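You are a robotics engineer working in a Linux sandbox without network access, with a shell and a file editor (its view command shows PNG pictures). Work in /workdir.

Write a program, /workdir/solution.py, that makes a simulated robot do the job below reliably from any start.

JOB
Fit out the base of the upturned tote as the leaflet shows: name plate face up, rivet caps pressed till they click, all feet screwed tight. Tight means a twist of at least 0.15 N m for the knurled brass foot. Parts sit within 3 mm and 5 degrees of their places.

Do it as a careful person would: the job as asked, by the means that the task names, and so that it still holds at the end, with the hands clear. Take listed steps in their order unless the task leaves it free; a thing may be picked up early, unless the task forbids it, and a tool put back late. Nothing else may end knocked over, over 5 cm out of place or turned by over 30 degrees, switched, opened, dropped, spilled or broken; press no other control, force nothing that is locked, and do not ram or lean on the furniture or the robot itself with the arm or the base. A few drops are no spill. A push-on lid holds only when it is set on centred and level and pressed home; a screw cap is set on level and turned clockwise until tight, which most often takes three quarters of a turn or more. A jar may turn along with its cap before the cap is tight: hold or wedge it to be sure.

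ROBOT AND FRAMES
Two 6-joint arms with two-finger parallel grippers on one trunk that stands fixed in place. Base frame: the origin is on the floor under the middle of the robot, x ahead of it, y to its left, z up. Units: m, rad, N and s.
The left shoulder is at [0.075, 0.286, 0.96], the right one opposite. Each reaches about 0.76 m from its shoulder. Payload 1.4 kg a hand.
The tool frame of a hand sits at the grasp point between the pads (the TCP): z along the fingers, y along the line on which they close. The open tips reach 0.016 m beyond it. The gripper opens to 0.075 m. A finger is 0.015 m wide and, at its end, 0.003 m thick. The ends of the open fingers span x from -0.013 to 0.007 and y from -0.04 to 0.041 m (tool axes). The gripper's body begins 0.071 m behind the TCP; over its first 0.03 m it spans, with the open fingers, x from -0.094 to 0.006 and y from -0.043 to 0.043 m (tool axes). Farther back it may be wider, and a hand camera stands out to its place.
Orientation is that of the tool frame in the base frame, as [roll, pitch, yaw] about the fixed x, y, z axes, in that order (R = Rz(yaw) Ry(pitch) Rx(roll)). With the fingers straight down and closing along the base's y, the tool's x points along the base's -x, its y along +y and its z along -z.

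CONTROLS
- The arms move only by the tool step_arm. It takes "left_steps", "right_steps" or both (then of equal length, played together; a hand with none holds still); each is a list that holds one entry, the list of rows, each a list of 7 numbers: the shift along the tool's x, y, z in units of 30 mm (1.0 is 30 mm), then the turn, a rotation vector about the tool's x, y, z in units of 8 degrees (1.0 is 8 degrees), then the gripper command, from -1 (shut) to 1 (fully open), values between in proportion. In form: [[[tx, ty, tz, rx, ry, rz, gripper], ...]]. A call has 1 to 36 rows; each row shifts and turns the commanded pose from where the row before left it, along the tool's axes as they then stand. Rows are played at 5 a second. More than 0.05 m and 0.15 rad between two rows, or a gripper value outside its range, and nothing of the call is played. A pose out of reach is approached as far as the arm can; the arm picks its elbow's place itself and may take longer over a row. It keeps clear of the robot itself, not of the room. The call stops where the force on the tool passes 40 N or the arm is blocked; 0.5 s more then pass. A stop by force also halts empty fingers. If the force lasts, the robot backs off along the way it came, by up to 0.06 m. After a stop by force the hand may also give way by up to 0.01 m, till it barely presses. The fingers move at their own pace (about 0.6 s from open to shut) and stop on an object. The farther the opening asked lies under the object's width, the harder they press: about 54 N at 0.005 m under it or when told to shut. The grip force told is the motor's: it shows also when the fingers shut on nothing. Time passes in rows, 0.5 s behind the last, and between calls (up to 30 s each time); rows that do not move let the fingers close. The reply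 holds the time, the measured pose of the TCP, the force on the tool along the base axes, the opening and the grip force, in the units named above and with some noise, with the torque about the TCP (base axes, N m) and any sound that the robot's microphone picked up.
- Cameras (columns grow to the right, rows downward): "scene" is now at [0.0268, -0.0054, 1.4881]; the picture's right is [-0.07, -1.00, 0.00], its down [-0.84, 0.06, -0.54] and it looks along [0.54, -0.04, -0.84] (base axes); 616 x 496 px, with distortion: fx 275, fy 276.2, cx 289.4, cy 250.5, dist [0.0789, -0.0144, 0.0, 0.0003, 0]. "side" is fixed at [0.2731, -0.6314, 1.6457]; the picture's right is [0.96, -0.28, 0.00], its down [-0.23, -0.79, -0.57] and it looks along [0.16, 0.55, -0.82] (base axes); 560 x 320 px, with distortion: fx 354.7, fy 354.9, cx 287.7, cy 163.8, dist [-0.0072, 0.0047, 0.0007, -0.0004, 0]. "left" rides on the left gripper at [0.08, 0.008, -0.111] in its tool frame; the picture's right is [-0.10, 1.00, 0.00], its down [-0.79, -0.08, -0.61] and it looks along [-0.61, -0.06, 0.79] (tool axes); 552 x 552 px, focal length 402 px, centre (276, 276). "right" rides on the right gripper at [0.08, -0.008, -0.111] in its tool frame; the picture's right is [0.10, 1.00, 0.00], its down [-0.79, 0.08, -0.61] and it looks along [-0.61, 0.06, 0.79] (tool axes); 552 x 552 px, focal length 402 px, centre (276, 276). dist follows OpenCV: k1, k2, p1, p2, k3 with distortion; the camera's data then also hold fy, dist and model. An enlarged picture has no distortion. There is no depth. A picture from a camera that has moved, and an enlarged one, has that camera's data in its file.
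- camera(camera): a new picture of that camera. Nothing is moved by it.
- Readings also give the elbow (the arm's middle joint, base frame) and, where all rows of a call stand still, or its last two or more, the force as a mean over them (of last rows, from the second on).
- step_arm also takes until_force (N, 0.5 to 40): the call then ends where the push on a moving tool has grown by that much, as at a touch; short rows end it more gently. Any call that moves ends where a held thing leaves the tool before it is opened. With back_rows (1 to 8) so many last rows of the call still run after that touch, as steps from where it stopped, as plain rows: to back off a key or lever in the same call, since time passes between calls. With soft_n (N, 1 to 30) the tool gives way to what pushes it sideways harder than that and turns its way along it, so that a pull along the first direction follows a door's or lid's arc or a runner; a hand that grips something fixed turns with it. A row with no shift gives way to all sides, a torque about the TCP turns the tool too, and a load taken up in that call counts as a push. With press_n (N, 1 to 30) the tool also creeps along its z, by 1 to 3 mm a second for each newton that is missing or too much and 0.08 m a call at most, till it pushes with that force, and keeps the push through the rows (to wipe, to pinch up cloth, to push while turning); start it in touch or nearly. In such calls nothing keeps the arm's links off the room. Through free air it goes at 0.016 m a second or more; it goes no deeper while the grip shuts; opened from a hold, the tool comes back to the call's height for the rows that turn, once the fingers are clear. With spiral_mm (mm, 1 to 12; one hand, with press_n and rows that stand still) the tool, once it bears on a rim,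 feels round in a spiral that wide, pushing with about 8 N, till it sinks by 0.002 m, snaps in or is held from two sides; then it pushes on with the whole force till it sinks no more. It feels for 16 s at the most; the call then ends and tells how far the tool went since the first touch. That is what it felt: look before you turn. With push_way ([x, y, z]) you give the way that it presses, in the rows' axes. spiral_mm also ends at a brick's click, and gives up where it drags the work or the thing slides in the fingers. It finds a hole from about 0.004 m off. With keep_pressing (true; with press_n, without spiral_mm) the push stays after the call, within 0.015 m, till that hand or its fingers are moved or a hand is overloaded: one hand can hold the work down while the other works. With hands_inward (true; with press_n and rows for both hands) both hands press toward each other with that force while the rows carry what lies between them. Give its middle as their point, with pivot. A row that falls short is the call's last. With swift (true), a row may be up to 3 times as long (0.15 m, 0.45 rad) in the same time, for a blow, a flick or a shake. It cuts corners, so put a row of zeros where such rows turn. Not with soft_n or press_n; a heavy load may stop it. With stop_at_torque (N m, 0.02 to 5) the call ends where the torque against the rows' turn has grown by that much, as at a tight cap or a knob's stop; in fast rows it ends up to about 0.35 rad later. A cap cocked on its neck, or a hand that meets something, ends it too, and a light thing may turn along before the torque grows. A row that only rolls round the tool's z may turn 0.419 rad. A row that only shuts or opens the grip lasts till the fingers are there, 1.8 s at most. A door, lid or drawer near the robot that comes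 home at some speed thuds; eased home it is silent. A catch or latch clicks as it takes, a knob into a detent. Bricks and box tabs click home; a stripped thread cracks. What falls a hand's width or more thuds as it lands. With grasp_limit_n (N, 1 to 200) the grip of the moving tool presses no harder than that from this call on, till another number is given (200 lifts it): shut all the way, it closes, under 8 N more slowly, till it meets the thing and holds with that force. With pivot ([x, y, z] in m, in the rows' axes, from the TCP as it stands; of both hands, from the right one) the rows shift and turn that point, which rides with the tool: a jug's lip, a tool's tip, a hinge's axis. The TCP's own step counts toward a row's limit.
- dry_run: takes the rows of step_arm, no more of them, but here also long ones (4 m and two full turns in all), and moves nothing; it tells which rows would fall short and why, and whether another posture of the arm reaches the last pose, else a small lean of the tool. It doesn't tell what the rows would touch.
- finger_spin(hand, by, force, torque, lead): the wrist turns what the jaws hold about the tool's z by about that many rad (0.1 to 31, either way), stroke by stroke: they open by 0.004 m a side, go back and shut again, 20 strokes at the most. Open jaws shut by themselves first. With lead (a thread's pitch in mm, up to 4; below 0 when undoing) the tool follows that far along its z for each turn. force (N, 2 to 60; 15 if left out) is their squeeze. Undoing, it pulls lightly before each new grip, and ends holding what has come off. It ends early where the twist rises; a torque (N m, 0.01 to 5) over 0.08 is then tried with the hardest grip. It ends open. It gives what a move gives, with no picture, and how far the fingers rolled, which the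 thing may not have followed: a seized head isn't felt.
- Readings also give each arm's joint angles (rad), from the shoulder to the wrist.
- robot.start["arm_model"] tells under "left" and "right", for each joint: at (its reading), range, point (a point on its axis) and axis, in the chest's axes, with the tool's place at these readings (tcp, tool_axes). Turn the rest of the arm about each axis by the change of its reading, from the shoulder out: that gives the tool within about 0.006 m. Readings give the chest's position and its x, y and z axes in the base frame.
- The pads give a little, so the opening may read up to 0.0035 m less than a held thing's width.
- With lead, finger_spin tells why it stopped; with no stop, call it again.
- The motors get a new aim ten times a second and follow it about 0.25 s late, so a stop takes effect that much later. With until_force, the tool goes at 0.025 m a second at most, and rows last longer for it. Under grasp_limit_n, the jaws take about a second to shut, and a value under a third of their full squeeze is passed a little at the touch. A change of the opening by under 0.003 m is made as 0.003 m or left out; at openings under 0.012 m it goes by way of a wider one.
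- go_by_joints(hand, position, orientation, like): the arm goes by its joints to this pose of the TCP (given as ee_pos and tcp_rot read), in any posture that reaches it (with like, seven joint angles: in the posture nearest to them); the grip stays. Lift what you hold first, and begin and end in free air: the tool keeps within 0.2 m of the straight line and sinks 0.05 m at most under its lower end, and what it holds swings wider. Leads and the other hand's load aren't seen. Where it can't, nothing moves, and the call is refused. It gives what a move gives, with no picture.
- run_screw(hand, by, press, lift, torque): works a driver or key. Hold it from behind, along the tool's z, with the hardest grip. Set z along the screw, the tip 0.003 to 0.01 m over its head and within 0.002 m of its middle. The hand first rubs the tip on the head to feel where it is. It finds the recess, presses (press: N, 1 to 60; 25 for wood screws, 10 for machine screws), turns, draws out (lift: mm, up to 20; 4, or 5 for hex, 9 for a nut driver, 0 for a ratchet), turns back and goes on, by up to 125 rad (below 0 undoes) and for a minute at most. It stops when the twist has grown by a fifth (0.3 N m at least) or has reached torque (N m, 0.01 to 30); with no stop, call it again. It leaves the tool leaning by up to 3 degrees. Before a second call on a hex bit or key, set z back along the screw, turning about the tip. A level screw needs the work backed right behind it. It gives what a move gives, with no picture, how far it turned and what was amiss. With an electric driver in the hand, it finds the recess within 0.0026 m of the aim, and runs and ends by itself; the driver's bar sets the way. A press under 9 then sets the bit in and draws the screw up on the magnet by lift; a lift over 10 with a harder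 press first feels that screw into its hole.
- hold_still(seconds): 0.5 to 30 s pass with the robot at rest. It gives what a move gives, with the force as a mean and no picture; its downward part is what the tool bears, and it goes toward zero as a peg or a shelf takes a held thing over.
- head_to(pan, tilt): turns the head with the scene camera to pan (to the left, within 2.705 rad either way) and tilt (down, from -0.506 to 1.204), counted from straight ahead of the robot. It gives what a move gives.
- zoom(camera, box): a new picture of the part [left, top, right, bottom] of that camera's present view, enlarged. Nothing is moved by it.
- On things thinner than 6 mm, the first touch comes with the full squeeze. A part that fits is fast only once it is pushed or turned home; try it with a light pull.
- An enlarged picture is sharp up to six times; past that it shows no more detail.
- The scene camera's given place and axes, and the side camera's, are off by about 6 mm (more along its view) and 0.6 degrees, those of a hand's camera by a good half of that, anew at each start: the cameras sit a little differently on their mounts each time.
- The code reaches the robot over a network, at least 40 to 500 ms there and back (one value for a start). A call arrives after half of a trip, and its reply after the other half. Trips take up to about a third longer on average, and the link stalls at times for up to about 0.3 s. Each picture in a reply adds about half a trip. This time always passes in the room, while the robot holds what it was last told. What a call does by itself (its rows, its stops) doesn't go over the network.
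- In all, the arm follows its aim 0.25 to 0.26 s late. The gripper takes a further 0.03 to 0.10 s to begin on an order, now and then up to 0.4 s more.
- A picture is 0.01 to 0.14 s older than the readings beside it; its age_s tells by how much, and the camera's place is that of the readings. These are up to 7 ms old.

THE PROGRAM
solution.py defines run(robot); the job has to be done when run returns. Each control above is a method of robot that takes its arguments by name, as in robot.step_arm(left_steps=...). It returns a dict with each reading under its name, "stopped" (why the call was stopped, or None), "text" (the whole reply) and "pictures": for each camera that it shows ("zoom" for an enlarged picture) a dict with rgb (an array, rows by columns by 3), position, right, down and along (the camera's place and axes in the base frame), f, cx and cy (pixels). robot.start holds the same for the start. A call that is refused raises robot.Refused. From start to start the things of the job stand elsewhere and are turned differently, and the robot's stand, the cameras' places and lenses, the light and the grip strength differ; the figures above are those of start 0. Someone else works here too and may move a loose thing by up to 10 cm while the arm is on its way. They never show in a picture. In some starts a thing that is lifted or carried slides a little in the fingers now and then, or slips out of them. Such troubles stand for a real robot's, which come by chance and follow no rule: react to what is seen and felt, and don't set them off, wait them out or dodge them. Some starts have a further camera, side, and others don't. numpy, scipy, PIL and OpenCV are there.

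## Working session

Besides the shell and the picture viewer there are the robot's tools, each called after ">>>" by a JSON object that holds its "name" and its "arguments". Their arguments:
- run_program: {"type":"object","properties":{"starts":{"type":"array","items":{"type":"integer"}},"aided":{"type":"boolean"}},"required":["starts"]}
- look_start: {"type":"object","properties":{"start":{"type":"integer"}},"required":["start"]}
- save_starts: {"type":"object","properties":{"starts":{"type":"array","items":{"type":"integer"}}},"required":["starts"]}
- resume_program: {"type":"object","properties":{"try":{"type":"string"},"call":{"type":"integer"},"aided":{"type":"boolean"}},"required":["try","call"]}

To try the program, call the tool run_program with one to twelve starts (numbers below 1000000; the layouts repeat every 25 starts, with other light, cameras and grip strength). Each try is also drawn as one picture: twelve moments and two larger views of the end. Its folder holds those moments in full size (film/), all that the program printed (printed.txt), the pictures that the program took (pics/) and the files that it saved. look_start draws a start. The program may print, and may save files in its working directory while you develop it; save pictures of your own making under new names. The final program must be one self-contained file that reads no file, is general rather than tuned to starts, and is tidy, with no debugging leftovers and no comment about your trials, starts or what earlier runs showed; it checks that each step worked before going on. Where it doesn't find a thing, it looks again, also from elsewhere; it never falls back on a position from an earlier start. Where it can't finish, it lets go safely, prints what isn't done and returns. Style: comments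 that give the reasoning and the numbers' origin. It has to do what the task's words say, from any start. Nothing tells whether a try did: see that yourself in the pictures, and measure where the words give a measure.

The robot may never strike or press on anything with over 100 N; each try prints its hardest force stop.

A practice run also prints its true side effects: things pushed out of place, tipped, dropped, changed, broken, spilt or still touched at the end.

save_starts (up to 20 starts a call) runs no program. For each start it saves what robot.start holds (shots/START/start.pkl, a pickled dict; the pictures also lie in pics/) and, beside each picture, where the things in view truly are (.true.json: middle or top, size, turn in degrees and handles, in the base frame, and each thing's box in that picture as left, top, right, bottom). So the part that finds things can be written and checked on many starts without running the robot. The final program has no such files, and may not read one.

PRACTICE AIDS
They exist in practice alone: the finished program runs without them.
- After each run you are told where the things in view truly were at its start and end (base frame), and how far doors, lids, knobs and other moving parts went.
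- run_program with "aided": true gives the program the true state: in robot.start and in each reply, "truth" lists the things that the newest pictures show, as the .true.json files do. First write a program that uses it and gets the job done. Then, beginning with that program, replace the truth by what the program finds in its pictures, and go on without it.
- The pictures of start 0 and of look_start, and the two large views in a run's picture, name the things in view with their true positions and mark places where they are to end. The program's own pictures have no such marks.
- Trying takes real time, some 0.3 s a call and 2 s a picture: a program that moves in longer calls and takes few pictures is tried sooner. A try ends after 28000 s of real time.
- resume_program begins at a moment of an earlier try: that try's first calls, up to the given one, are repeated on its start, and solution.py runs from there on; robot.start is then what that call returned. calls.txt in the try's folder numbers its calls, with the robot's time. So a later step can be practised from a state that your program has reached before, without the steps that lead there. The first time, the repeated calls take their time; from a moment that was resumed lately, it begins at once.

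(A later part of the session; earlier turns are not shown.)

```bash
cd /workdir && cat src/g_parts.py src/i_survey.py
```

```text
# ---------------------------------------------------------------------------------------------------------------
# The parts, and fitting their outlines to pictures
# ---------------------------------------------------------------------------------------------------------------
def ring(radius, z, x=0.0, y=0.0, n=32):
    angles = np.arange(n) * 2 * np.pi / n
    return np.c_[x + radius * np.cos(angles), y + radius * np.sin(angles), np.full(n, z)]


class Kind:
    """A kind of part. Its frame lies in the middle of its underside, with x along its length."""

    def __init__(self, name, corners, rims, colour, spread, holes=(), face=None):
        self.name = name
        self.corners = np.vstack(corners)       # their convex hull is the part's shape
        self.shown = np.vstack(face or corners)     # and this is what stands out of it in a picture
        self.half, self.height = self.corners[:, :2].max(0), self.corners[:, 2].max()
        self.band = self.corners[self.corners[:, 1] > self.half[1] - 1e-6, 2].max()    # height of its straight side
        self.rims = rims                        # circles (radius, z, x) that show while their face is toward the camera
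        self.colour, self.spread = vec(*colour), vec(*spread)   # of (blue, yellow)
        self.holes = [vec(x, 0, 0) for x in holes]
        self.round = not holes

    def likeness(self, blue, yellow):
        d = (np.stack([blue, yellow], -1) - self.colour) / self.spread
        return 1 / (1 + (d ** 2).sum(-1) ** 2)


def slab(length, width, corner, *heights):
    return [ring(corner, z, sx * (length / 2 - corner), sy * (width / 2 - corner), 16)
            for sx in (-1, 1) for sy in (-1, 1) for z in heights]


def turned(*profile):
    return [ring(radius, z, n=48) for radius, z in profile]


FOOT = Kind("foot", turned((0.011, 0), (0.011, 0.0097), (0.0092, 0.013), (0.0054, 0.0157)), [(0.004, 0, 0), (0.0108, 0, 0)],
            (-1.0, 0.19), (0.75, 0.14))
CAP = Kind("cap", turned((0.0065, 0), (0.007, 0.0006), (0.007, 0.0077), (0.005, 0.010)),
           [(0.005, 0.010, 0), (0.0036, 0, 0), (0.0065, 0, 0)], (0.0, 0.0), (0.2, 0.07))
STUD = Kind("stud", turned((0.003, 0), (0.003, 0.0112), (0.002, 0.0128)), [(0.002, 0.0128, 0)], (0, 0), (1, 1))
POST = Kind("post", turned((0.0025, 0), (0.0025, 0.0074), (0.0016, 0.0091)), [(0.0016, 0.0091, 0)], (0, 0), (1, 1))
# The plate's polished sides mirror what it lies over, so only its face can be told from that.
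PLATE = Kind("plate", slab(0.082, 0.024, 0.005, 0, 0.003), [(0.0033, 0.003, x) for x in (0.031, -0.031)],
             (-0.9, 0.17), (0.55, 0.11), (0.031, -0.031), slab(0.082, 0.024, 0.005, 0.0025))
RUNNER = Kind("runner", slab(0.204, 0.026, 0.008, 0, 0.005), [(0.0037, z, x) for x in (0.086, -0.086) for z in (0, 0.005)],
              (-0.42, -0.11), (0.3, 0.07), (0.086, -0.086))


def finger_mask(view, M, width):
    """The pixels that the fingers and their rail hide. M: the tool in the camera."""
    mask = np.zeros(view.light.shape, np.uint8)
    balls = hand_hull(round(width, 3))
    solid = balls[(balls[:, 3] == 0) & (balls[:, 2] > -0.06), :3]
    for block in (solid[(solid[:, 1] > 0) & (solid[:, 2] > -0.05)], solid[(solid[:, 1] < 0) & (solid[:, 2] > -0.05)],
                  solid[solid[:, 2] < -0.05]):
        cv2.fillConvexPoly(mask, cv2.convexHull(view.pixels(apply(M, block)).round().astype(np.int32)), 1)
    return cv2.dilate(mask, np.ones((int(view.f / 130) * 2 + 1,) * 2))


def outline(kind, view, C):
    """Points (part's frame) on the part's outline and round its holes, and the way out of the part in the picture."""
    loops = [kind.shown[cv2.convexHull(view.pixels(apply(C, kind.shown)).astype(np.float32), returnPoints=False)[:, 0]]]
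    eye = inv(C)[:3, 3]
    loops += [ring(radius, z, x, n=48) for radius, z, x in kind.rims if unit(eye - (x, 0, z))[2] * (1 if z else -1) > 0.1]
    points, normals, rims = [], [], []
    for i, loop in enumerate(loops):
        loop = np.vstack([loop, loop[:1]])
        uv = view.pixels(apply(C, loop))
        steps = np.diff(uv, axis=0)
        length = np.r_[0, np.cumsum(np.linalg.norm(steps, axis=1) + 1e-9)]
        at = (np.arange(n := (24 if i else 48) if kind.round else (12 if i else 120)) + 0.5) / n * length[-1]
        k = np.searchsorted(length, at) - 1
        t = ((at - length[k]) / np.diff(length)[k])[:, None]
        depth = apply(C, loop)[:, 2:]
        t = t * depth[k] / (t * depth[k] + (1 - t) * depth[k + 1])      # even in the picture, not on the part
        across = steps[k, ::-1] * (1, -1) / np.diff(length)[k, None]
        outward = np.sign(((uv[k] - uv.mean(0)) * across).sum(1, keepdims=True)) * (-1 if i else 1)
        points.append(loop[k] * (1 - t) + loop[k + 1] * t)
        normals.append(across * outward)
        rims.append(np.full(n, i > 0))
    return np.vstack(points), np.vstack(normals), np.concatenate(rims)


def edge_profiles(kind, view, uv, normals, rims, offsets):
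    """How much each place along each normal looks like the part's edge; NaN where it is hidden."""
    grid = uv[:, None] + offsets[None, :, None] * normals[:, None]
    blur = max(1.0, view.f / 800)
    at = {d: [view.sample(image, grid + d * blur * normals[:, None]) for image in (view.blue, view.yellow, view.light)]
          for d in (-2, -0.7, 0.7, 2)}
    change = np.sqrt(sum((w * (a - b)) ** 2 for w, a, b in zip((1, 3, 1 if kind.round else 0.4), at[-0.7], at[0.7])))
    if not kind.round:                  # the round parts mirror their surroundings, so any sharp edge may be theirs
        leaving = kind.likeness(*at[-2][:2]) - kind.likeness(*at[2][:2])
        change *= np.clip(np.where(rims[:, None], np.maximum(leaving, 2 * (at[-2][2] - at[2][2])), leaving), 0, 1)
    return change + view.sample(np.where(view.hidden, np.nan, 0).astype(np.float32), grid)


def fit_outline(kind, view, T, covariance, reach):
    """Fits a part near the pose T, searching reach (m) to each side of its outline. Returns the pose, its covariance
    and the share of the visible outline that was found where it should be.

    A seventh unknown lets all edges lie up to 0.04 mm too far out or in, so that size is not trusted blindly for depth.
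    """
    C0 = inv(view.T) @ T
    root = np.diag(np.full(7, 0.00004))
    root[:6, :6] = np.linalg.cholesky(covariance + 1e-14 * np.eye(6))
    u = np.zeros(7)
    for stage, window in enumerate((reach, 0.0015, 0.0008, 0.0005)):
        C = C0 @ nudge(root @ u)
        points, normals, rims = outline(kind, view, C)
        uv, scale = view.pixels(apply(C, points)), view.f / max(C[2, 3], 0.05)
        window = max(window * scale, 2.0)
        offsets = np.linspace(-1.5, 1.5, 61) * window
        profiles = edge_profiles(kind, view, uv, normals, rims, offsets)
        shown = np.isfinite(profiles[:, 27:34]).all(1)
        profiles, expected = np.nan_to_num(profiles), np.zeros(len(uv))
        if stage == 0:                  # first the shift in the picture that suits the whole outline best
            shifts = np.array(list(itertools.product(np.linspace(-window, window, 31), repeat=2)))
            index = np.round(shifts @ normals.T / window * 20 + 30).astype(int)
            soft = np.sqrt(cv2.GaussianBlur(profiles, (7, 1), 0))
            expected = normals @ shifts[soft[np.arange(len(uv)), index].sum(1).argmax()]
            window = max(0.4 * window, 2.0)
        weighted = profiles * np.exp(-0.5 * ((offsets - expected[:, None]) / window) ** 2)
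        near_peak = np.abs(offsets - offsets[weighted.argmax(1), None])
        crest = np.where(near_peak < max(1.5, view.f / 600, 1.1 * (offsets[1] - offsets[0])), profiles, 0) ** 2
        found = (weighted.max(1) > 0.02) & shown
        if found.sum() < 10:
            return T, covariance, 0.0
        edges = uv + normals * (crest @ offsets / (crest.sum(1) + 1e-12))[:, None]

        def misses(u):
            return ((view.pixels(apply(C0 @ nudge(root @ u), points)) - edges) * normals).sum(1) + root[6] @ u * scale

        J = np.array([misses(u + 0.01 * d) - misses(u) for d in np.eye(7)]).T / 0.01
        for _ in range(6):              # Gauss-Newton with Cauchy weights; four neighbouring points count as one
            miss = misses(u)
            noise = max(0.0001 * scale, 0.3, np.median(np.abs(miss[found])))
            weights = found / (noise ** 2 + miss ** 2) / 4
            information = J.T @ (J * weights[:, None]) + np.eye(7)
            u = u - np.linalg.solve(information, J.T @ (weights * miss) + u)
    tolerance = max(0.0004 * scale, 0.7) * (1 if kind.round else 1.8)       # a slab's chamfer shows light or dark
    share = (found & (np.abs(misses(u)) < tolerance)).sum() / max(shown.sum(), len(uv) / 3)
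    return T @ nudge(root @ u), (root @ np.linalg.inv(information) @ root.T)[:6, :6], float(share)


def evidence(kind, view, T):
    """How well a picture bears out the pose T: +1 for an outline that is sharp all round and -1 for none, and as much
    again for the rims, which tell apart postures that have the same outline. Shadows and sheen are not sharp."""
    C = inv(view.T) @ T
    points, normals, rims = outline(kind, view, C)
    offsets = max(0.7, 0.0003 * view.f / max(C[2, 3], 0.05)) * np.arange(-4, 4.1, 0.5)
    profiles = edge_profiles(kind, view, view.pixels(apply(C, points)), normals, rims, offsets)
    sharp = profiles[:, 6:11].max(1) - 1.3 * np.maximum(profiles[:, :4].mean(1), profiles[:, -4:].mean(1))
    score = float(np.nansum(np.clip(sharp / 0.03, 0, 2) - 1) / (~rims).sum())
    for z, way in ((0.0, -1), (kind.height, 1)):    # where an end shows, the underside has a dark bore and the top has none
        face, middle = (np.median(view.sample(view.light, view.project(apply(T, ring(radius, z)))[None]))
                        for radius in (0.0046, 0.0012))
        if way * unit(inv(C)[:3, 3])[2] > 0.3 and np.isfinite(face - middle):
            score -= 1.5 * way * float(np.clip(face - middle - 0.3, -0.3 * (way < 0), 0.3))
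    return score


class Thing:
    """A part, or the tote: its pose T, and the covariance of a small motion in its own axes."""

    def __init__(self, kind, T, *doubt):
        self.kind, self.T, self.covariance = kind, T, np.zeros((6, 6))
        self.loosen(*doubt)

    def loosen(self, shift=0.0, height=0.0, tilt=0.0, spin=0.0):
        """Adds doubt: level shift, height, tilt, and spin about the vertical."""
        R = np.kron(np.eye(2), self.T[:3, :3])
        self.covariance = self.covariance + R.T @ np.diag(vec(shift, shift, height, tilt, tilt, spin) ** 2 + 1e-12) @ R

    def refine(self, view, reach, least=0.6, feature=None):
        """Takes in a picture of the thing, or of a feature (kind, pose) on it, if enough of the outline fits."""
        kind, at = feature or (self.kind, np.eye(4))
        into, back = adjoint(inv(at)), adjoint(at)
        T, covariance, share = fit_outline(kind, view, self.T @ at, into @ self.covariance @ into.T, reach)
        if share >= least:
            self.T, self.covariance = T @ inv(at), back @ covariance @ back.T
        return share >= least

    @property
    def tilt(self):
        return float(np.arccos(np.clip(self.T[2, 2], -1, 1)))

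    @property
    def middle(self):
        return apply(self.T, (0, 0, self.kind.band / 2))


# ---------------------------------------------------------------------------------------------------------------
# Finding the bench, and calibrating on it
# ---------------------------------------------------------------------------------------------------------------
def corners_of(T, half):
    return apply(T, [(x * half[0], y * half[1], 0) for x in (-1, 1) for y in (-1, 1)])


class Survey(Hands):
    def enlarge(self, whole, points):
        """An enlarged picture from the scene camera round some points. Whole is its plain picture."""
        uv, size = whole.project(points), vec(*whole.light.shape[::-1])
        return self.look("scene", [*np.clip(uv.min(0), 0, size - 20), *np.clip(uv.max(0), 20, size)])

    def learn_cast(self, camera, view):
        """The mat's colour, against what it is without a cast."""
        grid = np.stack(np.meshgrid(np.arange(-0.33, 0.33, 0.01), np.arange(-0.12, 0.12, 0.01), [0.0]), -1)[:, :, 0]
        uv = view.project(apply(self.calibration.place(0), grid))
        blue, yellow, hidden = (view.sample(image.astype(np.float32), uv) for image in (view.blue, view.yellow, view.hidden))
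        shown = hidden == 0
        if camera not in self.casts and shown.sum() > 100:
            mat = shown & (blue > np.percentile(blue[shown], 85) - 0.12)
            self.casts[camera] = np.median(blue[mat]) - 0.25, np.median(yellow[mat]) - 0.04
            view.balance(self.casts[camera])

    def take_places(self):
        self.bench.board, self.bench.tote = self.calibration.place(0), Thing(None, self.calibration.place(1))

    def overview(self, pan=-0.1, tilt=1.0):
        for arm in self.arms.values():
            self.park(arm)
        self.call("head_to", pan=pan, tilt=tilt)
        return self.look("scene")

    @staticmethod
    def leather_patch(whole):
        """Roughly where the tote is. The patch takes in its upper band, and so is centred 11 mm under the face."""
        leather = np.clip((-whole.blue - 0.55) / 0.25, 0, 1)
        return shifted(next(patches(whole, leather, TOTE_Z - 0.011, TOTE_HALF + 0.003, 0.003))[1], 0.011 * UP)

    def find_bench(self):
        """Finds the mat and the tote with the scene camera: first as patches of colour, then by their edges."""
        calibration = self.calibration
        for pan, tilt in ((-0.1, 1.0), (0.1, 1.1), (-0.25, 0.9)):
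            whole = self.overview(pan, tilt)
            blue = patches(whole, np.clip((whole.blue + 0.4) / 0.5, 0, 1), BOARD_Z, MAT_HALF, 0.004)
            mat = next(T for _, T in blue if T[0, 3] > 0.28)        # any nearer, it would lie on the robot's bluish deck
            calibration.places[0] = mat[0, 3], mat[1, 3], heading(mat)
            self.learn_cast("scene", whole)
            tote = self.leather_patch(whole)
            calibration.places[1] = tote[0, 3], tote[1, 3], heading(tote)
            calibration.views = []
            calibration.measure(self.enlarge(whole, corners_of(mat, MAT_HALF + 0.03)), 0.02, 0)
            calibration.measure(self.enlarge(whole, corners_of(tote, TOTE_HALF + 0.03)), 0, 0.012)
            self.note("bench", [(fit[0], fit[3]) for view in calibration.views for fit in view.fits], calibration.places.copy())
            if all(view.fits and view.fits[0][3] >= 3 for view in calibration.views):
                calibration.update()
                return self.take_places()
        raise Trouble("the board or the tote cannot be found")

    def find_tote(self, whole):
        """Looks whether the tote is still in its place, and if not, where it is now."""
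        before = self.bench.tote.T
        for T in (before, self.leather_patch(whole)):
            view = self.enlarge(whole, corners_of(T, TOTE_HALF + 0.03))
            seam = SEAM.fit(view, inv(view.T) @ T, 0.012)
            if seam and seam[2] >= 3:
                T = view.T @ seam[0]
                middle = view.on_level(view.project(T[:3, 3]), TOTE_Z)
                self.bench.tote = Thing(None, flat(*middle, heading(before) + wrap(heading(T) - heading(before), np.pi)))
                self.last_eye = None
                return

    def stances(self):
        """(arm, joint angles, camera's pose) drawn from all over the arms' reach, to choose views from."""
        draw, stances = np.random.default_rng(0).uniform, []
        for arm in list(self.arms.values()) * 2500:
            radius, inward, z, yaw, lean = draw((0.16, -0.5, 0.80, -2.2, -0.45), (0.62, 1.1, 1.06, 2.2, 0.8))
            azimuth = -np.sign(arm.base[1]) * inward
            P = frame(attitude(azimuth + yaw, lean), (*(arm.base[:2] + radius * rot_z(azimuth)[:2, 0]), z))
            q = arm.solve(P, margin=0.12)
            if q is not None:
                stances.append((arm, q, P @ arm.camera_in_tool))
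        return stances

    def in_sight(self, cameras, points):
        """For each pose of a hand's camera and each point: whether it shows, from no flatter than 30 degrees. The open
        fingers and their rail hide what lies under 0.17 of the focal length above the picture's middle, but for a gap."""
        rays = points - cameras[:, None, :3, 3]
        x, y, z = np.moveaxis(rays @ cameras[:, :3, :3], -1, 0)
        free = (np.abs(x) < 0.62 * z) & (y > -0.62 * z) & (y < np.where(np.abs(x) < 0.17 * z, 0.3, -0.17) * z)
        steep = -rays[..., 2] > 0.5 * np.linalg.norm(rays, axis=-1)
        return free & steep & ~self.bench.behind_tote(cameras[:, :3, 3], points)

    def go_to_view(self, merits):
        """Takes the best stance that is clear of everything, and returns its arm and its place in the list."""
        for i in np.argsort(-merits)[:300]:
            arm, q, _ = self.stances[i]
            if np.isfinite(merits[i]) and gap(arm_hull(arm, q, JAW_OPEN), self.obstacles(arm)) > 0.025:
                if plan_route(arm, q, self.obstacles(arm), JAW_OPEN) is not None:
                    self.travel(arm, q)
                    self.jaws(arm, JAW_OPEN)
                    return arm, i
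        return None, None

    def viewpoints(self, arm):
        """Stances well clear of everything, each with what its views of the mat and the seam would tell of the arm."""
        boxes, options = self.obstacles(arm), []
        for _, q, camera in [stance for stance in self.stances if stance[0] is arm][:900]:
            if q[2] < 0.7 or gap(arm_hull(arm, q, JAW_OPEN), boxes) < 0.05:
                continue
            eye, J, told = camera[:3, 3], Calibration.sensitivity(stance_at(arm, q), camera), []
            for i, target in enumerate(Calibration.TARGETS):
                points = apply(self.calibration.place(i), target.points[:, 1:])
                X = apply(inv(camera), points)
                marks = np.c_[target.points[:, 0], X[:, :2] / X[:, 2:]][self.in_sight(camera[None], points)[0]]
                told.append(J.T @ target.information(marks, inv(camera) @ self.calibration.place(i), arm.lens[0]) @ J)
            rays = apply(camera @ inv(arm.camera_in_tool), [TIP_CORNER + (0, y, 0) for y in (-0.05, 0.05)]) - eye
            ground, face = (eye + rays * (z - eye[2]) / np.minimum(rays[:, 2:], -1e-3) for z in (TABLE_Z, TOTE_Z))
            on_leather = (np.abs(apply(inv(self.bench.tote.T), face)[:, :2]) < TOTE_HALF - 0.01).all(1)
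            on_wood = [self.bench.inside_board(p) < -0.02 and 0.25 < p[0] < 0.7 and -0.6 < p[1] < 0.4 for p in ground]
            if (on_leather | on_wood & ~self.bench.behind_tote(eye[None], ground)[0]).all():
                told[1] += np.diag([0] * 10 + [1e7] * 3 + [0] * 3)      # the fingertips will show, to 0.3 mm
            options.append((q, told[0], told[0] + told[1]))
        return options

    def calibrate(self, arm):
        """Looks from eight stances or more, each time from the one that tells most. The first three go by the mat alone,
        since the tote has a second seam 2 cm under the first, which an arm that is 5 degrees off would mistake for it."""
        calibration, options = self.calibration, self.viewpoints(arm)
        columns = calibration.COLUMNS[arm.hand]
        self.jaws(arm, JAW_OPEN)
        for k in range(14):
            doubt = calibration.covariance[columns, columns]
            gains = [np.linalg.slogdet(np.eye(16) + doubt @ option[1 if k < 3 else 2])[1] for option in options]
            try:
                self.travel(arm, options.pop(int(np.argmax(gains)))[0])
            except Trouble:
                continue
            self.call("hold_still", seconds=0.5)
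            view = self.look(arm.hand)
            self.learn_cast(arm.hand, view)
            rays = fingertips(view, inv(arm.camera_in_tool), arm.width)
            if rays is not None:
                calibration.tips.append((arm, arm.width, rays))
            calibration.measure(view, *((0.025, 0) if k < 3 else (0.02, 0.01)))
            calibration.update()
            self.note("view", k, [(fit[0], fit[3]) for fit in view.fits], rays is not None, round(max(gains), 1))
            if k >= 7 and any(tip[0] is arm for tip in calibration.tips):
                break
        for reach in (0.008, 0.004):
            for view in calibration.views:
                calibration.measure(view, reach * 1.5, reach)
            calibration.update()
        self.take_places()

    def clues(self, view):
        """(contrast, kind, pose) of the patches in a picture that have the colour and size of a missing part."""
        bench, clues = self.bench, []
        for kind in bench.missing():
            image = cv2.morphologyEx(kind.likeness(view.blue, view.yellow).astype(np.float32), cv2.MORPH_OPEN, np.ones((3, 3)))
            for floor in (BOARD_Z if kind.round else REST_Z, TOTE_Z):
                found = patches(view, image, floor + kind.height / 2, kind.half * (0.7 if kind.round else 0.95),
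                                0.0015 if kind.round else 0.003)
                for contrast, T in itertools.islice(itertools.takewhile(lambda patch: patch[0] > 0.2, found), 30):
                    x, y, _ = apply(inv(bench.board), T[:3, 3])
                    over_tote = (np.abs(apply(inv(bench.tote.T), T[:3, 3])[:2]) < TOTE_HALF).all()
                    if (over_tote if floor == TOTE_Z else abs(x) < 0.5 and -0.215 < y < 0.24
                            and not bench.behind_tote(view.T[None, :3, 3], T[None, :3, 3]).any()):
                        clues.append((contrast, kind, T))
        return clues

    def merits(self, kind, T):
        """How well each stance shows a part at T: wholly, from close by and at a slant. And the directions of sight."""
        cameras = np.array([camera for _, _, camera in self.stances])
        rays = T[:3, 3] - cameras[:, :3, 3]
        distance = np.linalg.norm(rays, axis=1)
        merits = (-5 * np.abs(distance - 0.15 - kind.half[0] / 2) - np.abs(rays[:, 2] / distance + 0.75)
                  - [0.1 * np.abs(q - arm.q).max() for arm, q, _ in self.stances])
        merits[~self.in_sight(cameras, corners_of(T, kind.half + 0.008)).all(1)] = -np.inf
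        return merits, rays / distance[:, None]

    def inspect(self, kind, T):
        """Looks closely at a place where a part's middle may lie, from a second side if in doubt."""
        merits, sights = self.merits(kind, shifted(T, -kind.height / 2 * UP))
        best = (-1.0, None)
        for _ in range(2):
            arm, i = self.go_to_view(merits)
            if arm is None:
                break
            result = self.bench.recognise(kind, self.look_at(arm, kind, shifted(T, -kind.height / 2 * UP), 0.018), T)
            self.note("inspect", kind.name, arm.hand, round(result[0], 2), result[1].T[:3, 3], round(np.degrees(result[1].tilt)))
            best = max(best, result, key=lambda result: result[0])
            if not 0.25 < best[0] < 0.85:
                break
            merits += np.minimum(np.linalg.norm(sights - sights[i], axis=1), 0.6)
        if best[0] > 0.6 and not self.bench.taken(best[1].middle):
            self.bench.loose.append(best[1])

    def search(self):
        """Looks for the missing parts: with the scene camera, then with the hands where the tote has hidden the most.
        The longer a part stays missing, the fainter the clues that are followed up."""
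        bench, cameras = self.bench, np.array([camera for _, _, camera in self.stances])
        whole = self.overview()
        self.find_tote(whole)
        view = self.enlarge(whole, corners_of(bench.board, BOARD_HALF + 0.08))
        grid = apply(bench.board, list(itertools.product(np.arange(-0.46, 0.47, 0.02), np.arange(-0.2, 0.23, 0.02), [0.003])))
        unseen = np.array([1.0 if bench.inside_board(p) > -0.04 else 0.2 for p in grid])
        unseen *= np.where(bench.behind_tote(view.T[None, :3, 3], grid)[0], 1, 0.03)
        clues, tried, shown = [], [], None
        for least in (0.42, 0.42, 0.42, 0.36, 0.36, 0.3, 0.3, 0.25, 0.25, 0.2):
            clues += self.clues(view)
            for contrast, kind, T in sorted(clues, key=lambda clue: -clue[0]):
                fresh = all(other is not kind or norm(T[:2, 3] - p) > 0.012 or contrast > was + 0.15 for was, other, p in tried)
                if contrast > least and kind in bench.missing() and fresh and not bench.taken(T[:3, 3]):
                    tried.append((contrast, kind, T[:2, 3]))
                    self.inspect(kind, T)
            if not bench.missing():
                return
            if shown is None:
                shown = np.vstack([self.in_sight(some, grid) & (np.linalg.norm(grid - some[:, None, :3, 3], axis=-1) < 0.42)
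                                   for some in np.array_split(cameras, 20)])
            arm, i = self.go_to_view(shown @ unseen)
            if arm is None:
                return
            self.note("search", arm.hand, round(shown[i] @ unseen, 1), round(shown.any(0) @ unseen, 1))
            unseen *= np.where(shown[i], 0.1, 1)
            view = self.look(arm.hand)
```

```bash
cd /workdir && cat src/h_bench.py
```

```text
# ---------------------------------------------------------------------------------------------------------------
# What stands where, and which grips and stances there are
# ---------------------------------------------------------------------------------------------------------------
def box_round(kind, T, margin=0.002):
    """The upright box round a part."""
    level = flat(0, 0, 0, heading(T))
    corners = apply(inv(level) @ T, kind.corners)
    low, high = corners.min(0), corners.max(0)
    return box(level @ frame(p=(low + high) / 2), (high - low)[:2] / 2 + margin, low[2] - 0.01, high[2] + margin / 2)


def balls_round(kind, T):
    """Balls that cover a part."""
    reach = kind.half[0] - kind.half[1]
    centres = [(x, 0, kind.height / 2) for x in np.linspace(-reach, reach, 1 + int(reach / 0.008))]
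    return np.c_[apply(T, centres), np.full(len(centres), kind.half[1] + 0.001)]


# The leaflet's steps in their order, with the seats on the tote. A foot's seat is where it sits before it is turned.
STEPS = {PLATE: [frame()], CAP: [frame(p=post + PLATE.height * UP) for post in POSTS],
         RUNNER: [frame(p=(0, stud[1], 0)) for stud in STUDS[:2]], FOOT: [frame(p=stud + 0.0085 * UP) for stud in STUDS]}


class Bench:
    def __init__(self):
        self.board = None               # level frame, x along the board's length
        self.tote = None                # a Thing
        self.reserved = []              # boxes round the place that the tote is to be moved to
        self.loose = []                 # Things
        self.fitted = []                # (kind, pose on the tote)
        self.unfinished = False         # whether the last of these has yet to be pressed or screwed home

    def inside_board(self, p):
        """How far a point lies inside the board's edge."""
        return float((BOARD_HALF - np.abs(apply(inv(self.board), p)[:2])).min())

    def pins(self):
        return [(STUD, frame(p=p)) for p in STUDS] + [(POST, frame(p=p)) for p in POSTS]

    def landmarks(self):
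        """The round things whose places on the tote are known: its bare pins, and finished caps and feet."""
        bare = [pin for pin in self.pins() if all(norm((pin[1] - at)[:2, 3]) > 0.01 for kind, at in self.fitted if kind.round)]
        return bare + [(kind, at) for kind, at in self.fitted[:len(self.fitted) - self.unfinished] if kind.round]

    def tote_boxes(self, T, fitted):
        return ([box(T, PLINTH_HALF + 0.002, 0.7, 0.78), box(T, TOTE_HALF + (0.002, 0.004), 0.7, T[2, 3])]
                + [box_round(kind, T @ at, 0.001) for kind, at in self.pins() + fitted])

    def fixtures(self):
        return [box(self.board @ frame(p=(x, y, 0)), half, 0.7, top) for x, y, half, top in FIXTURES]

    def small_boxes(self, without=None):
        return self.fixtures() + [box_round(part.kind, part.T) for part in self.loose if part is not without]

    def boxes(self, without=None, tote=True):
        """What is in a hand's way. One part may be left out: a loose one, or a fitted one by its pose."""
        if self.tote is None:           # till the bench has been seen, nothing on it is taken to be higher than the tote
            return FENCE + [box(flat(0.5, 0, 0, 0), (1, 1), 0.5, TOTE_Z + 0.02)]
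        return (FENCE + [box(flat(0.5, 0, 0, 0), (1, 1), 0.5, TABLE_Z), box(self.board, BOARD_HALF, 0.5, BOARD_Z)]
                + self.tote_boxes(self.tote.T, [entry for entry in self.fitted if entry[1] is not without]) * tote
                + self.small_boxes(without))

    def missing(self):
        """The kinds of which not all parts have been found."""
        found = [part.kind for part in self.loose] + [kind for kind, _ in self.fitted]
        return [kind for kind, seats in STEPS.items() if found.count(kind) < len(seats)]

    def taken(self, p):
        """Whether a point lies in a part that is already known, or in a pin."""
        known = [(part.kind, part.T) for part in self.loose]
        known += [(kind, self.tote.T @ at) for kind, at in self.pins() + self.fitted]
        return any(gap(np.r_[p, 0][None], [box_round(kind, T, 0.002)]) < 0.002 for kind, T in known)

    def behind_tote(self, eyes, points):
        """For each eye and each point, whether the tote stands between them."""
        eyes, points = apply(inv(self.tote.T), eyes)[:, None], apply(inv(self.tote.T), points)
        hidden = False
        for z in (0.005, -0.03, -0.065, -0.1):
            t = (z - points[:, 2:]) / np.maximum(eyes[..., 2:] - points[:, 2:], 1e-3)
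            hidden = hidden | (t > 0.0)[..., 0] & (np.abs(points + t * (eyes - points))[..., :2] < TOTE_HALF + 0.004).all(-1)
        return hidden & (points[:, 2] < -0.01)

    def postures(self, kind, T):
        """How a part seen near T may lie, as (how usual that is, orientation, height of what it lies on, doubt of tilt)."""
        inside = self.inside_board(T[:3, 3])
        floors = [TOTE_Z] if T[2, 3] > 0.85 else [BOARD_Z] * (inside > -0.008) + [TABLE_Z] * (inside < 0.002)
        if not kind.round:
            on_slats = gap(balls_round(kind, T), self.fixtures()) < -0.004
            return [(0.0, rot_z(heading(T)), floor, 0.01) for floor in ([REST_Z] if on_slats else floors)]
        postures = [(0.15, np.eye(3), floor, 0.006) for floor in floors] + [(0.0, rot([np.pi, 0, 0]), floor, 0.006) for floor in floors]
        postures += [(0.0, rot_z(yaw) @ rot([0, rad(95), 0]), floors[0], 0.15) for yaw in YAWS[::3]]
        if -0.02 < inside < 0.006:      # with one side on the board and the other on the table, a foot leans by 33 degrees
            p = apply(inv(self.board), T[:3, 3])
            axis = np.argmin(BOARD_HALF - np.abs(p[:2]))
            postures.append((0.05, rot(np.cross(UP, self.board[:3, axis]) * np.sign(p[axis]) * rad(33)), TABLE_Z, 0.08))
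        return postures

    def recognise(self, kind, view, near):
        """(evidence, Thing) for the posture that best suits a picture of a part whose middle is seen toward near."""
        eye = view.T[:3, 3]

        def onto(T, floor):             # along the line of sight
            ray = apply(T, (0, 0, kind.height / 2)) - eye
            return shifted(T, ray * (floor - lowest(kind, T)) / ray[2])

        results = []
        for reach in (0.014, 0.006):    # the second round starts from the best of the first
            for usual, R, floor, tilt in self.postures(kind, near):
                part = Thing(kind, onto(frame(R, near[:3, 3] - R[:, 2] * kind.height / 2), floor), reach / 2, 0.003, tilt,
                             tilt if kind.round else 0.03)
                T, _, share = fit_outline(kind, view, part.T, part.covariance, reach)
                score = evidence(kind, view, T) if kind.round else 2.2 * share - 0.9
                score += usual - ((lowest(kind, T) - floor) / 0.015) ** 2
                R = T[:3, :3] if tilt > 0.05 else R if kind.round else rot_z(heading(T))
                results.append((score, Thing(kind, onto(frame(R, T[:3, 3]), floor), 0.001, 0.0005, tilt / 2, tilt / 2)))
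            best = max(results, key=lambda result: result[0])
            near = best[1].T @ frame(p=(0, 0, kind.height / 2))
        return best


HOVER = 0.028                           # every grip and every placing is come down to from this much higher
CLEAR = 0.005                           # between each open finger and the part
LEANS = rad(np.arange(-30, 46, 5))      # beyond these the finger rail or the camera would touch what the part lies on
YAWS = rad(np.arange(-180, 180, 10))


def opening(kind):
    return 2 * (kind.half[1] + CLEAR)


def lean_cost(lean):
    """Leaning costs a little, and more once the camera's view gets too flat to show distance well."""
    return 0.3 * abs(lean) + 4 * max(0.0, lean - rad(25)) ** 2 + 4 * max(0.0, -lean - rad(20)) ** 2


def lean_in_hand(H):
    """The lean that the hand must have for a part that lies at H in it to be upright."""
    return float(np.arctan2(-H[0, 2], -H[2, 2]))


def lowest(kind, T):
    return float(apply(T, kind.corners)[:, 2].min())


def round_grip(kind, T, R):
    """Where a hand turned as R grips a round part at T: with the part's straight side as far inside the pads as can be,
    while the fingertips stay 1.5 mm off the floor and would not keep the part from being stood on its underside."""
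    middle = apply(T, (0, 0, kind.band / 2))
    x, deep = np.meshgrid(np.arange(-0.005, 0.0061, 0.00025), np.arange(0.0005, 0.0051, 0.00025))
    limits = [(-R[2], middle[2] - lowest(kind, T) - 0.0015)]
    if -0.4 < T[2, 2] < 0.9:
        limits.append((-R.T @ T[:3, 2], kind.band / 2 + 0.0015))
    beyond = np.max([(side - x) * down[0] + deep * down[2] - room for down, room in limits for side in (-0.006, 0.007)], 0)
    best = np.argmax(np.minimum(0.007 - x, x + 0.006) * deep - np.maximum(beyond, 0))
    return frame(R, middle - R @ vec(x.flat[best], 0, TIP_Z - deep.flat[best]))


def squared(kind, H):
    """How a part at H comes to lie when the pads close on it: midway between them and, if round, square to them."""
    middle = frame(p=(0.0 if kind.round else inv(H)[0, 3], 0, kind.band / 2))
    M = H @ middle
    turn = rot(np.cross(H[:3, 2], unit(H[:3, 2] * (1, 0, 1)))) if kind.round else np.eye(3)
    return frame(turn @ M[:3, :3], M[:3, 3] * (1, 0, 1)) @ inv(middle)


def slab_grip(kind, R, offset, under):
    """The tool in the frame of a plate or runner: its higher fingertip reaches that far under the underside."""
    corner = vec(np.interp(-R[2, 0], (-0.25, 0.25), (-0.006, 0.007)), 0, TIP_Z)
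    dip = min((R @ vec(x, 0, TIP_Z))[2] for x in (-0.006, 0.007))
    p = vec(offset, 0, 0) - R @ corner
    return frame(R, (p[0], p[1], -under - dip - kind.half[1] * abs(R[2, 1])))


def strain(arm, P, width, boxes):
    """The cost of working at the tool pose P, come down to from above: infinite if out of reach or room, else it grows
    with a nearly straight elbow, a joint near its end, earlier setbacks there, and things close by. The fingertips may
    brush what is below."""
    q = arm.solve(P, margin=0.06)
    if q is None or gap(arm_hull(arm, q, width, caution=0.06) + (0, 0, 0.0015, 0), boxes) < 0:
        return np.inf
    over = arm.solve(shifted(P, HOVER * UP), q)
    if over is None:
        return np.inf
    to_end = np.minimum(q - arm.limits[0], arm.limits[1] - q)[[3, 4, 5]].min()
    setbacks = sum(norm(unnudge(inv(P) @ other) / np.repeat((0.08, 0.5), 3)) < 1 for other in arm.setbacks)
    return (1.5 * max(0.0, 0.95 - min(q[2], over[2])) + 2 * max(0.0, 0.25 - to_end) + 0.7 * setbacks
            + 0.4 * (gap(arm_hull(arm, q, width, caution=0.15), boxes) < 0))


def cheapest(options, cost):
    """(total cost, option) of the best of the options (own cost, option), or (inf, None)."""
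    best = (np.inf, None)
    for own, option in sorted(options, key=lambda entry: entry[0]):
        if own >= best[0]:
            break
        total = own + cost(*option)
        if total < best[0]:
            best = (total, option)
    return best


def on_floor(kind, P, floor):
    """The tool pose P, raised if need be for the open fingertips to stay 1 mm over the floor; and by how much."""
    reach = opening(kind) / 2 + 0.003
    short = max(0.0, floor + 0.001 - apply(P, [(x, y, TIP_Z) for x in (-0.006, 0.007) for y in (-reach, reach)])[:, 2].min())
    return shifted(P, short * UP), short


def seat_stance(arm, kind, H, seat, tote, boxes):
    """(cost, pose on the tote) for setting a part that lies at H in the hand onto its seat, turned as is easiest."""
    if abs(lean_in_hand(H)) > rad(48):
        return np.inf, None
    turns = YAWS if kind.round else (0.0, np.pi)
    rolls = (0.0,) if kind.round else rad([0, -5, 5])       # the holes are wide enough for a slab to go on a little askew

    def cost(S):
        P, short = on_floor(kind, tote @ S @ inv(H), tote[2, 3])
        return np.inf if short > 0.0065 else 60 * short + strain(arm, P, opening(kind), boxes)

    total, option = cheapest([(3 * abs(roll), (seat @ frame(rot_z(turn) @ rot([roll, 0, 0])),))
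                              for turn in turns for roll in rolls], cost)
    return total + lean_cost(lean_in_hand(H)), option and option[0]


def grips(kind, T):
    """(cost, grip) of the ways to take a part that lies at T. A grip gives the tool's pose for the part's pose."""
    if kind.round:
        for yaw, lean in itertools.product(YAWS, LEANS):
            R = attitude(yaw, lean)
            askew = abs(R[:, 1] @ T[:3, 2])         # the pads want the part's axis square to their closing line
            if askew < (0.3 if abs(T[2, 2]) > 0.7 else 0.15):
                yield lean_cost(lean) + 4 * askew, functools.partial(round_grip, kind, R=R)
        return
    under = 0.001 if abs(lowest(kind, T) - REST_Z) < 0.003 else -0.0007
    # A runner is best taken somewhat toward the camera's end, which brings that end and its hole into the picture.
    offsets = {0.035: 0.0, 0.065: 0.4, 0.0: 0.6, -0.035: 0.9, -0.065: 1.2} if kind is RUNNER else {0.0: 0.0}
    for back, lean, tilt in itertools.product((0, np.pi), LEANS, rad([0, -5, 5, -10, 10] if under > 0 else [0])):
        for offset, cost in offsets.items():
            G = slab_grip(kind, attitude(back, lean, tilt), -offset * np.cos(back), under)
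            yield cost + lean_cost(lean) + 4 * abs(tilt), lambda T, G=G: T @ G


def stroke(arm, foot, boxes):
    """(cost, lean, first yaw, last yaw) of the best clockwise stroke on a foot; the longer and more upright the better."""
    azimuth = np.arctan2(*(foot[:3, 3] - arm.base)[1::-1])
    yaws = azimuth + YAWS[::-1]
    best = (np.inf, None, None, None)
    for lean in sorted(LEANS[3:-1], key=abs):
        if lean_cost(lean) + 1 > best[0]:
            break
        G = inv(foot) @ round_grip(FOOT, foot, attitude(0, lean))
        costs = np.array([strain(arm, foot @ frame(rot_z(yaw)) @ G, opening(FOOT), boxes) for yaw in yaws])
        for first, steps in itertools.product(range(len(yaws)), range(3, 16)):
            if first + steps < len(yaws):
                cost = lean_cost(lean) + np.sqrt(15 / steps) + costs[first:first + steps + 1].max()
                best = min(best, (cost, lean, yaws[first], yaws[first + steps]), key=lambda entry: entry[0])
    return best


class Plan:
    """The best way to get a part to a seat: straight there, or first to a free spot on the mat. That serves to pass it to
    the other arm, to take it anew at a better lean, and to turn it over, since the hand can lean through 75 degrees
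    between taking and setting down: from upside down onto its side, and from its side onto its underside."""
    DETOUR = 1.5                        # the cost of setting a part down and taking it again

    def __init__(self, boxes, bench, part, seat):
        self.boxes, self.bench, self.part, self.kind, self.seat = boxes, bench, part, part.kind, seat
        self.known = {}

    def recall(self, work, arm, H):
        key = work.__name__, arm, round(lean_in_hand(H) / rad(2.5)) if self.kind.round else H.round(3).tobytes()
            self.known[key] = work(arm, H)
        return self.known[key][0]

    def seating(self, arm, H):
        return seat_stance(arm, self.kind, H, self.seat, self.bench.tote.T, self.boxes[arm])

    def taking(self, T, onward):
        """(cost, (arm, grip)) of the best way to take the part at T and go on with it."""
        def cost(arm, grip):
            P = grip(T)
            own = strain(arm, P, opening(self.kind), self.boxes[arm])
            return own + self.recall(onward, arm, squared(self.kind, inv(P) @ T)) if np.isfinite(own) else own

        near = [arm for arm in self.boxes if norm((T[:3, 3] - arm.base)[:2]) < 0.67 + self.kind.half[0]]
        return cheapest([(own, (arm, grip)) for own, grip in grips(self.kind, T) for arm in near], cost)

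    def spots(self):
        """(cost from there on, pose) of some roomy places on the mat, in easy reach of the arm nearest to the seat."""
        bench, kind = self.bench, self.kind
        things = bench.tote_boxes(bench.tote.T, []) + bench.reserved + bench.small_boxes(self.part)
        goal = (bench.tote.T @ self.seat)[:3, 3]
        bases = sorted((arm.base for arm in self.boxes), key=lambda base: norm(base - goal))
        places = []
        for x, y, yaw in itertools.product(np.arange(-0.33, 0.34, 0.03), np.arange(-0.12, 0.13, 0.03),
                                           [0.0] if kind.round else rad([0, 30, -30])):
            T = bench.board @ flat(x, y, 0, yaw)
            balls = balls_round(kind, T)
            room = min(gap(balls, things), 0.03 + min(bench.inside_board(p) for p in balls[:, :3]) - kind.half[1])
            seating, fetching = (norm((T[:3, 3] - base)[:2]) for base in (bases[0], min(bases, key=lambda b: norm(b - self.part.T[:3, 3]))))
            if room > 0.035 or not kind.round and room > 0.012:
                places.append((3 * abs(seating - 0.36) + 3 * abs(fetching - 0.36) + 10 * max(0.0, 0.08 - room), T))
        chosen = []
        for own, T in sorted(places, key=lambda place: place[0]):
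            if len(chosen) < 6 and all(norm(unnudge(inv(T) @ other) * (1, 1, 1, 0, 0, 0.1)) > 0.05 for _, other in chosen):
                chosen.append((own / 3 + self.taking(T, self.seating)[0], T))
        return chosen

    def resting(self, arm, H):
        """(cost, the part's pose) for setting it down."""
        kind, options = self.kind, []

        def cost(S, again):
            P, short = on_floor(kind, S @ inv(H), BOARD_Z)
            if short > 0.006:
                return np.inf
            total = 100 * short + strain(arm, P, opening(kind), self.boxes[arm])
            if again is not None and np.isfinite(total):
                total += min(2.0, strain(arm, round_grip(kind, S, again), opening(kind), self.boxes[arm]))
            return total

        for onward, spot in self.spots:
            if not kind.round:
                options += [(onward, (spot @ flat(0, 0, 0, turn), None)) for turn in (0, np.pi)]
                continue
            for lean in LEANS:
                tilt = wrap(lean - lean_in_hand(H))
                quarters = int(abs(tilt) > rad(45)) + int(abs(tilt) > rad(125))     # the steady posture that it tips into
                own = onward + 0.2 * lean_cost(lean) + 2 * abs(abs(tilt) - quarters * np.pi / 2) + 1.5 * self.DETOUR * quarters
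                for yaw in YAWS[::2]:
                    S = frame(attitude(yaw, lean) @ H[:3, :3], spot[:3, 3])
                    again = attitude(yaw, LEANS[0 if tilt > 0 else -1]) if quarters else None
                    options.append((own, (shifted(S, (BOARD_Z - lowest(kind, S)) * UP), again)))
        total, option = cheapest(options, cost)
        return self.DETOUR + total, option and option[0]

    def going_on(self, arm, H):
        """(cost, (whether to the seat, pose on the tote or on the mat)) for a part that lies at H in the hand."""
        cost, S = self.seating(arm, H)
        detour = self.resting(arm, H) if cost > self.DETOUR + 1 else (np.inf, None)
        return (cost, (True, S)) if cost <= detour[0] else (detour[0], (False, detour[1]))
```

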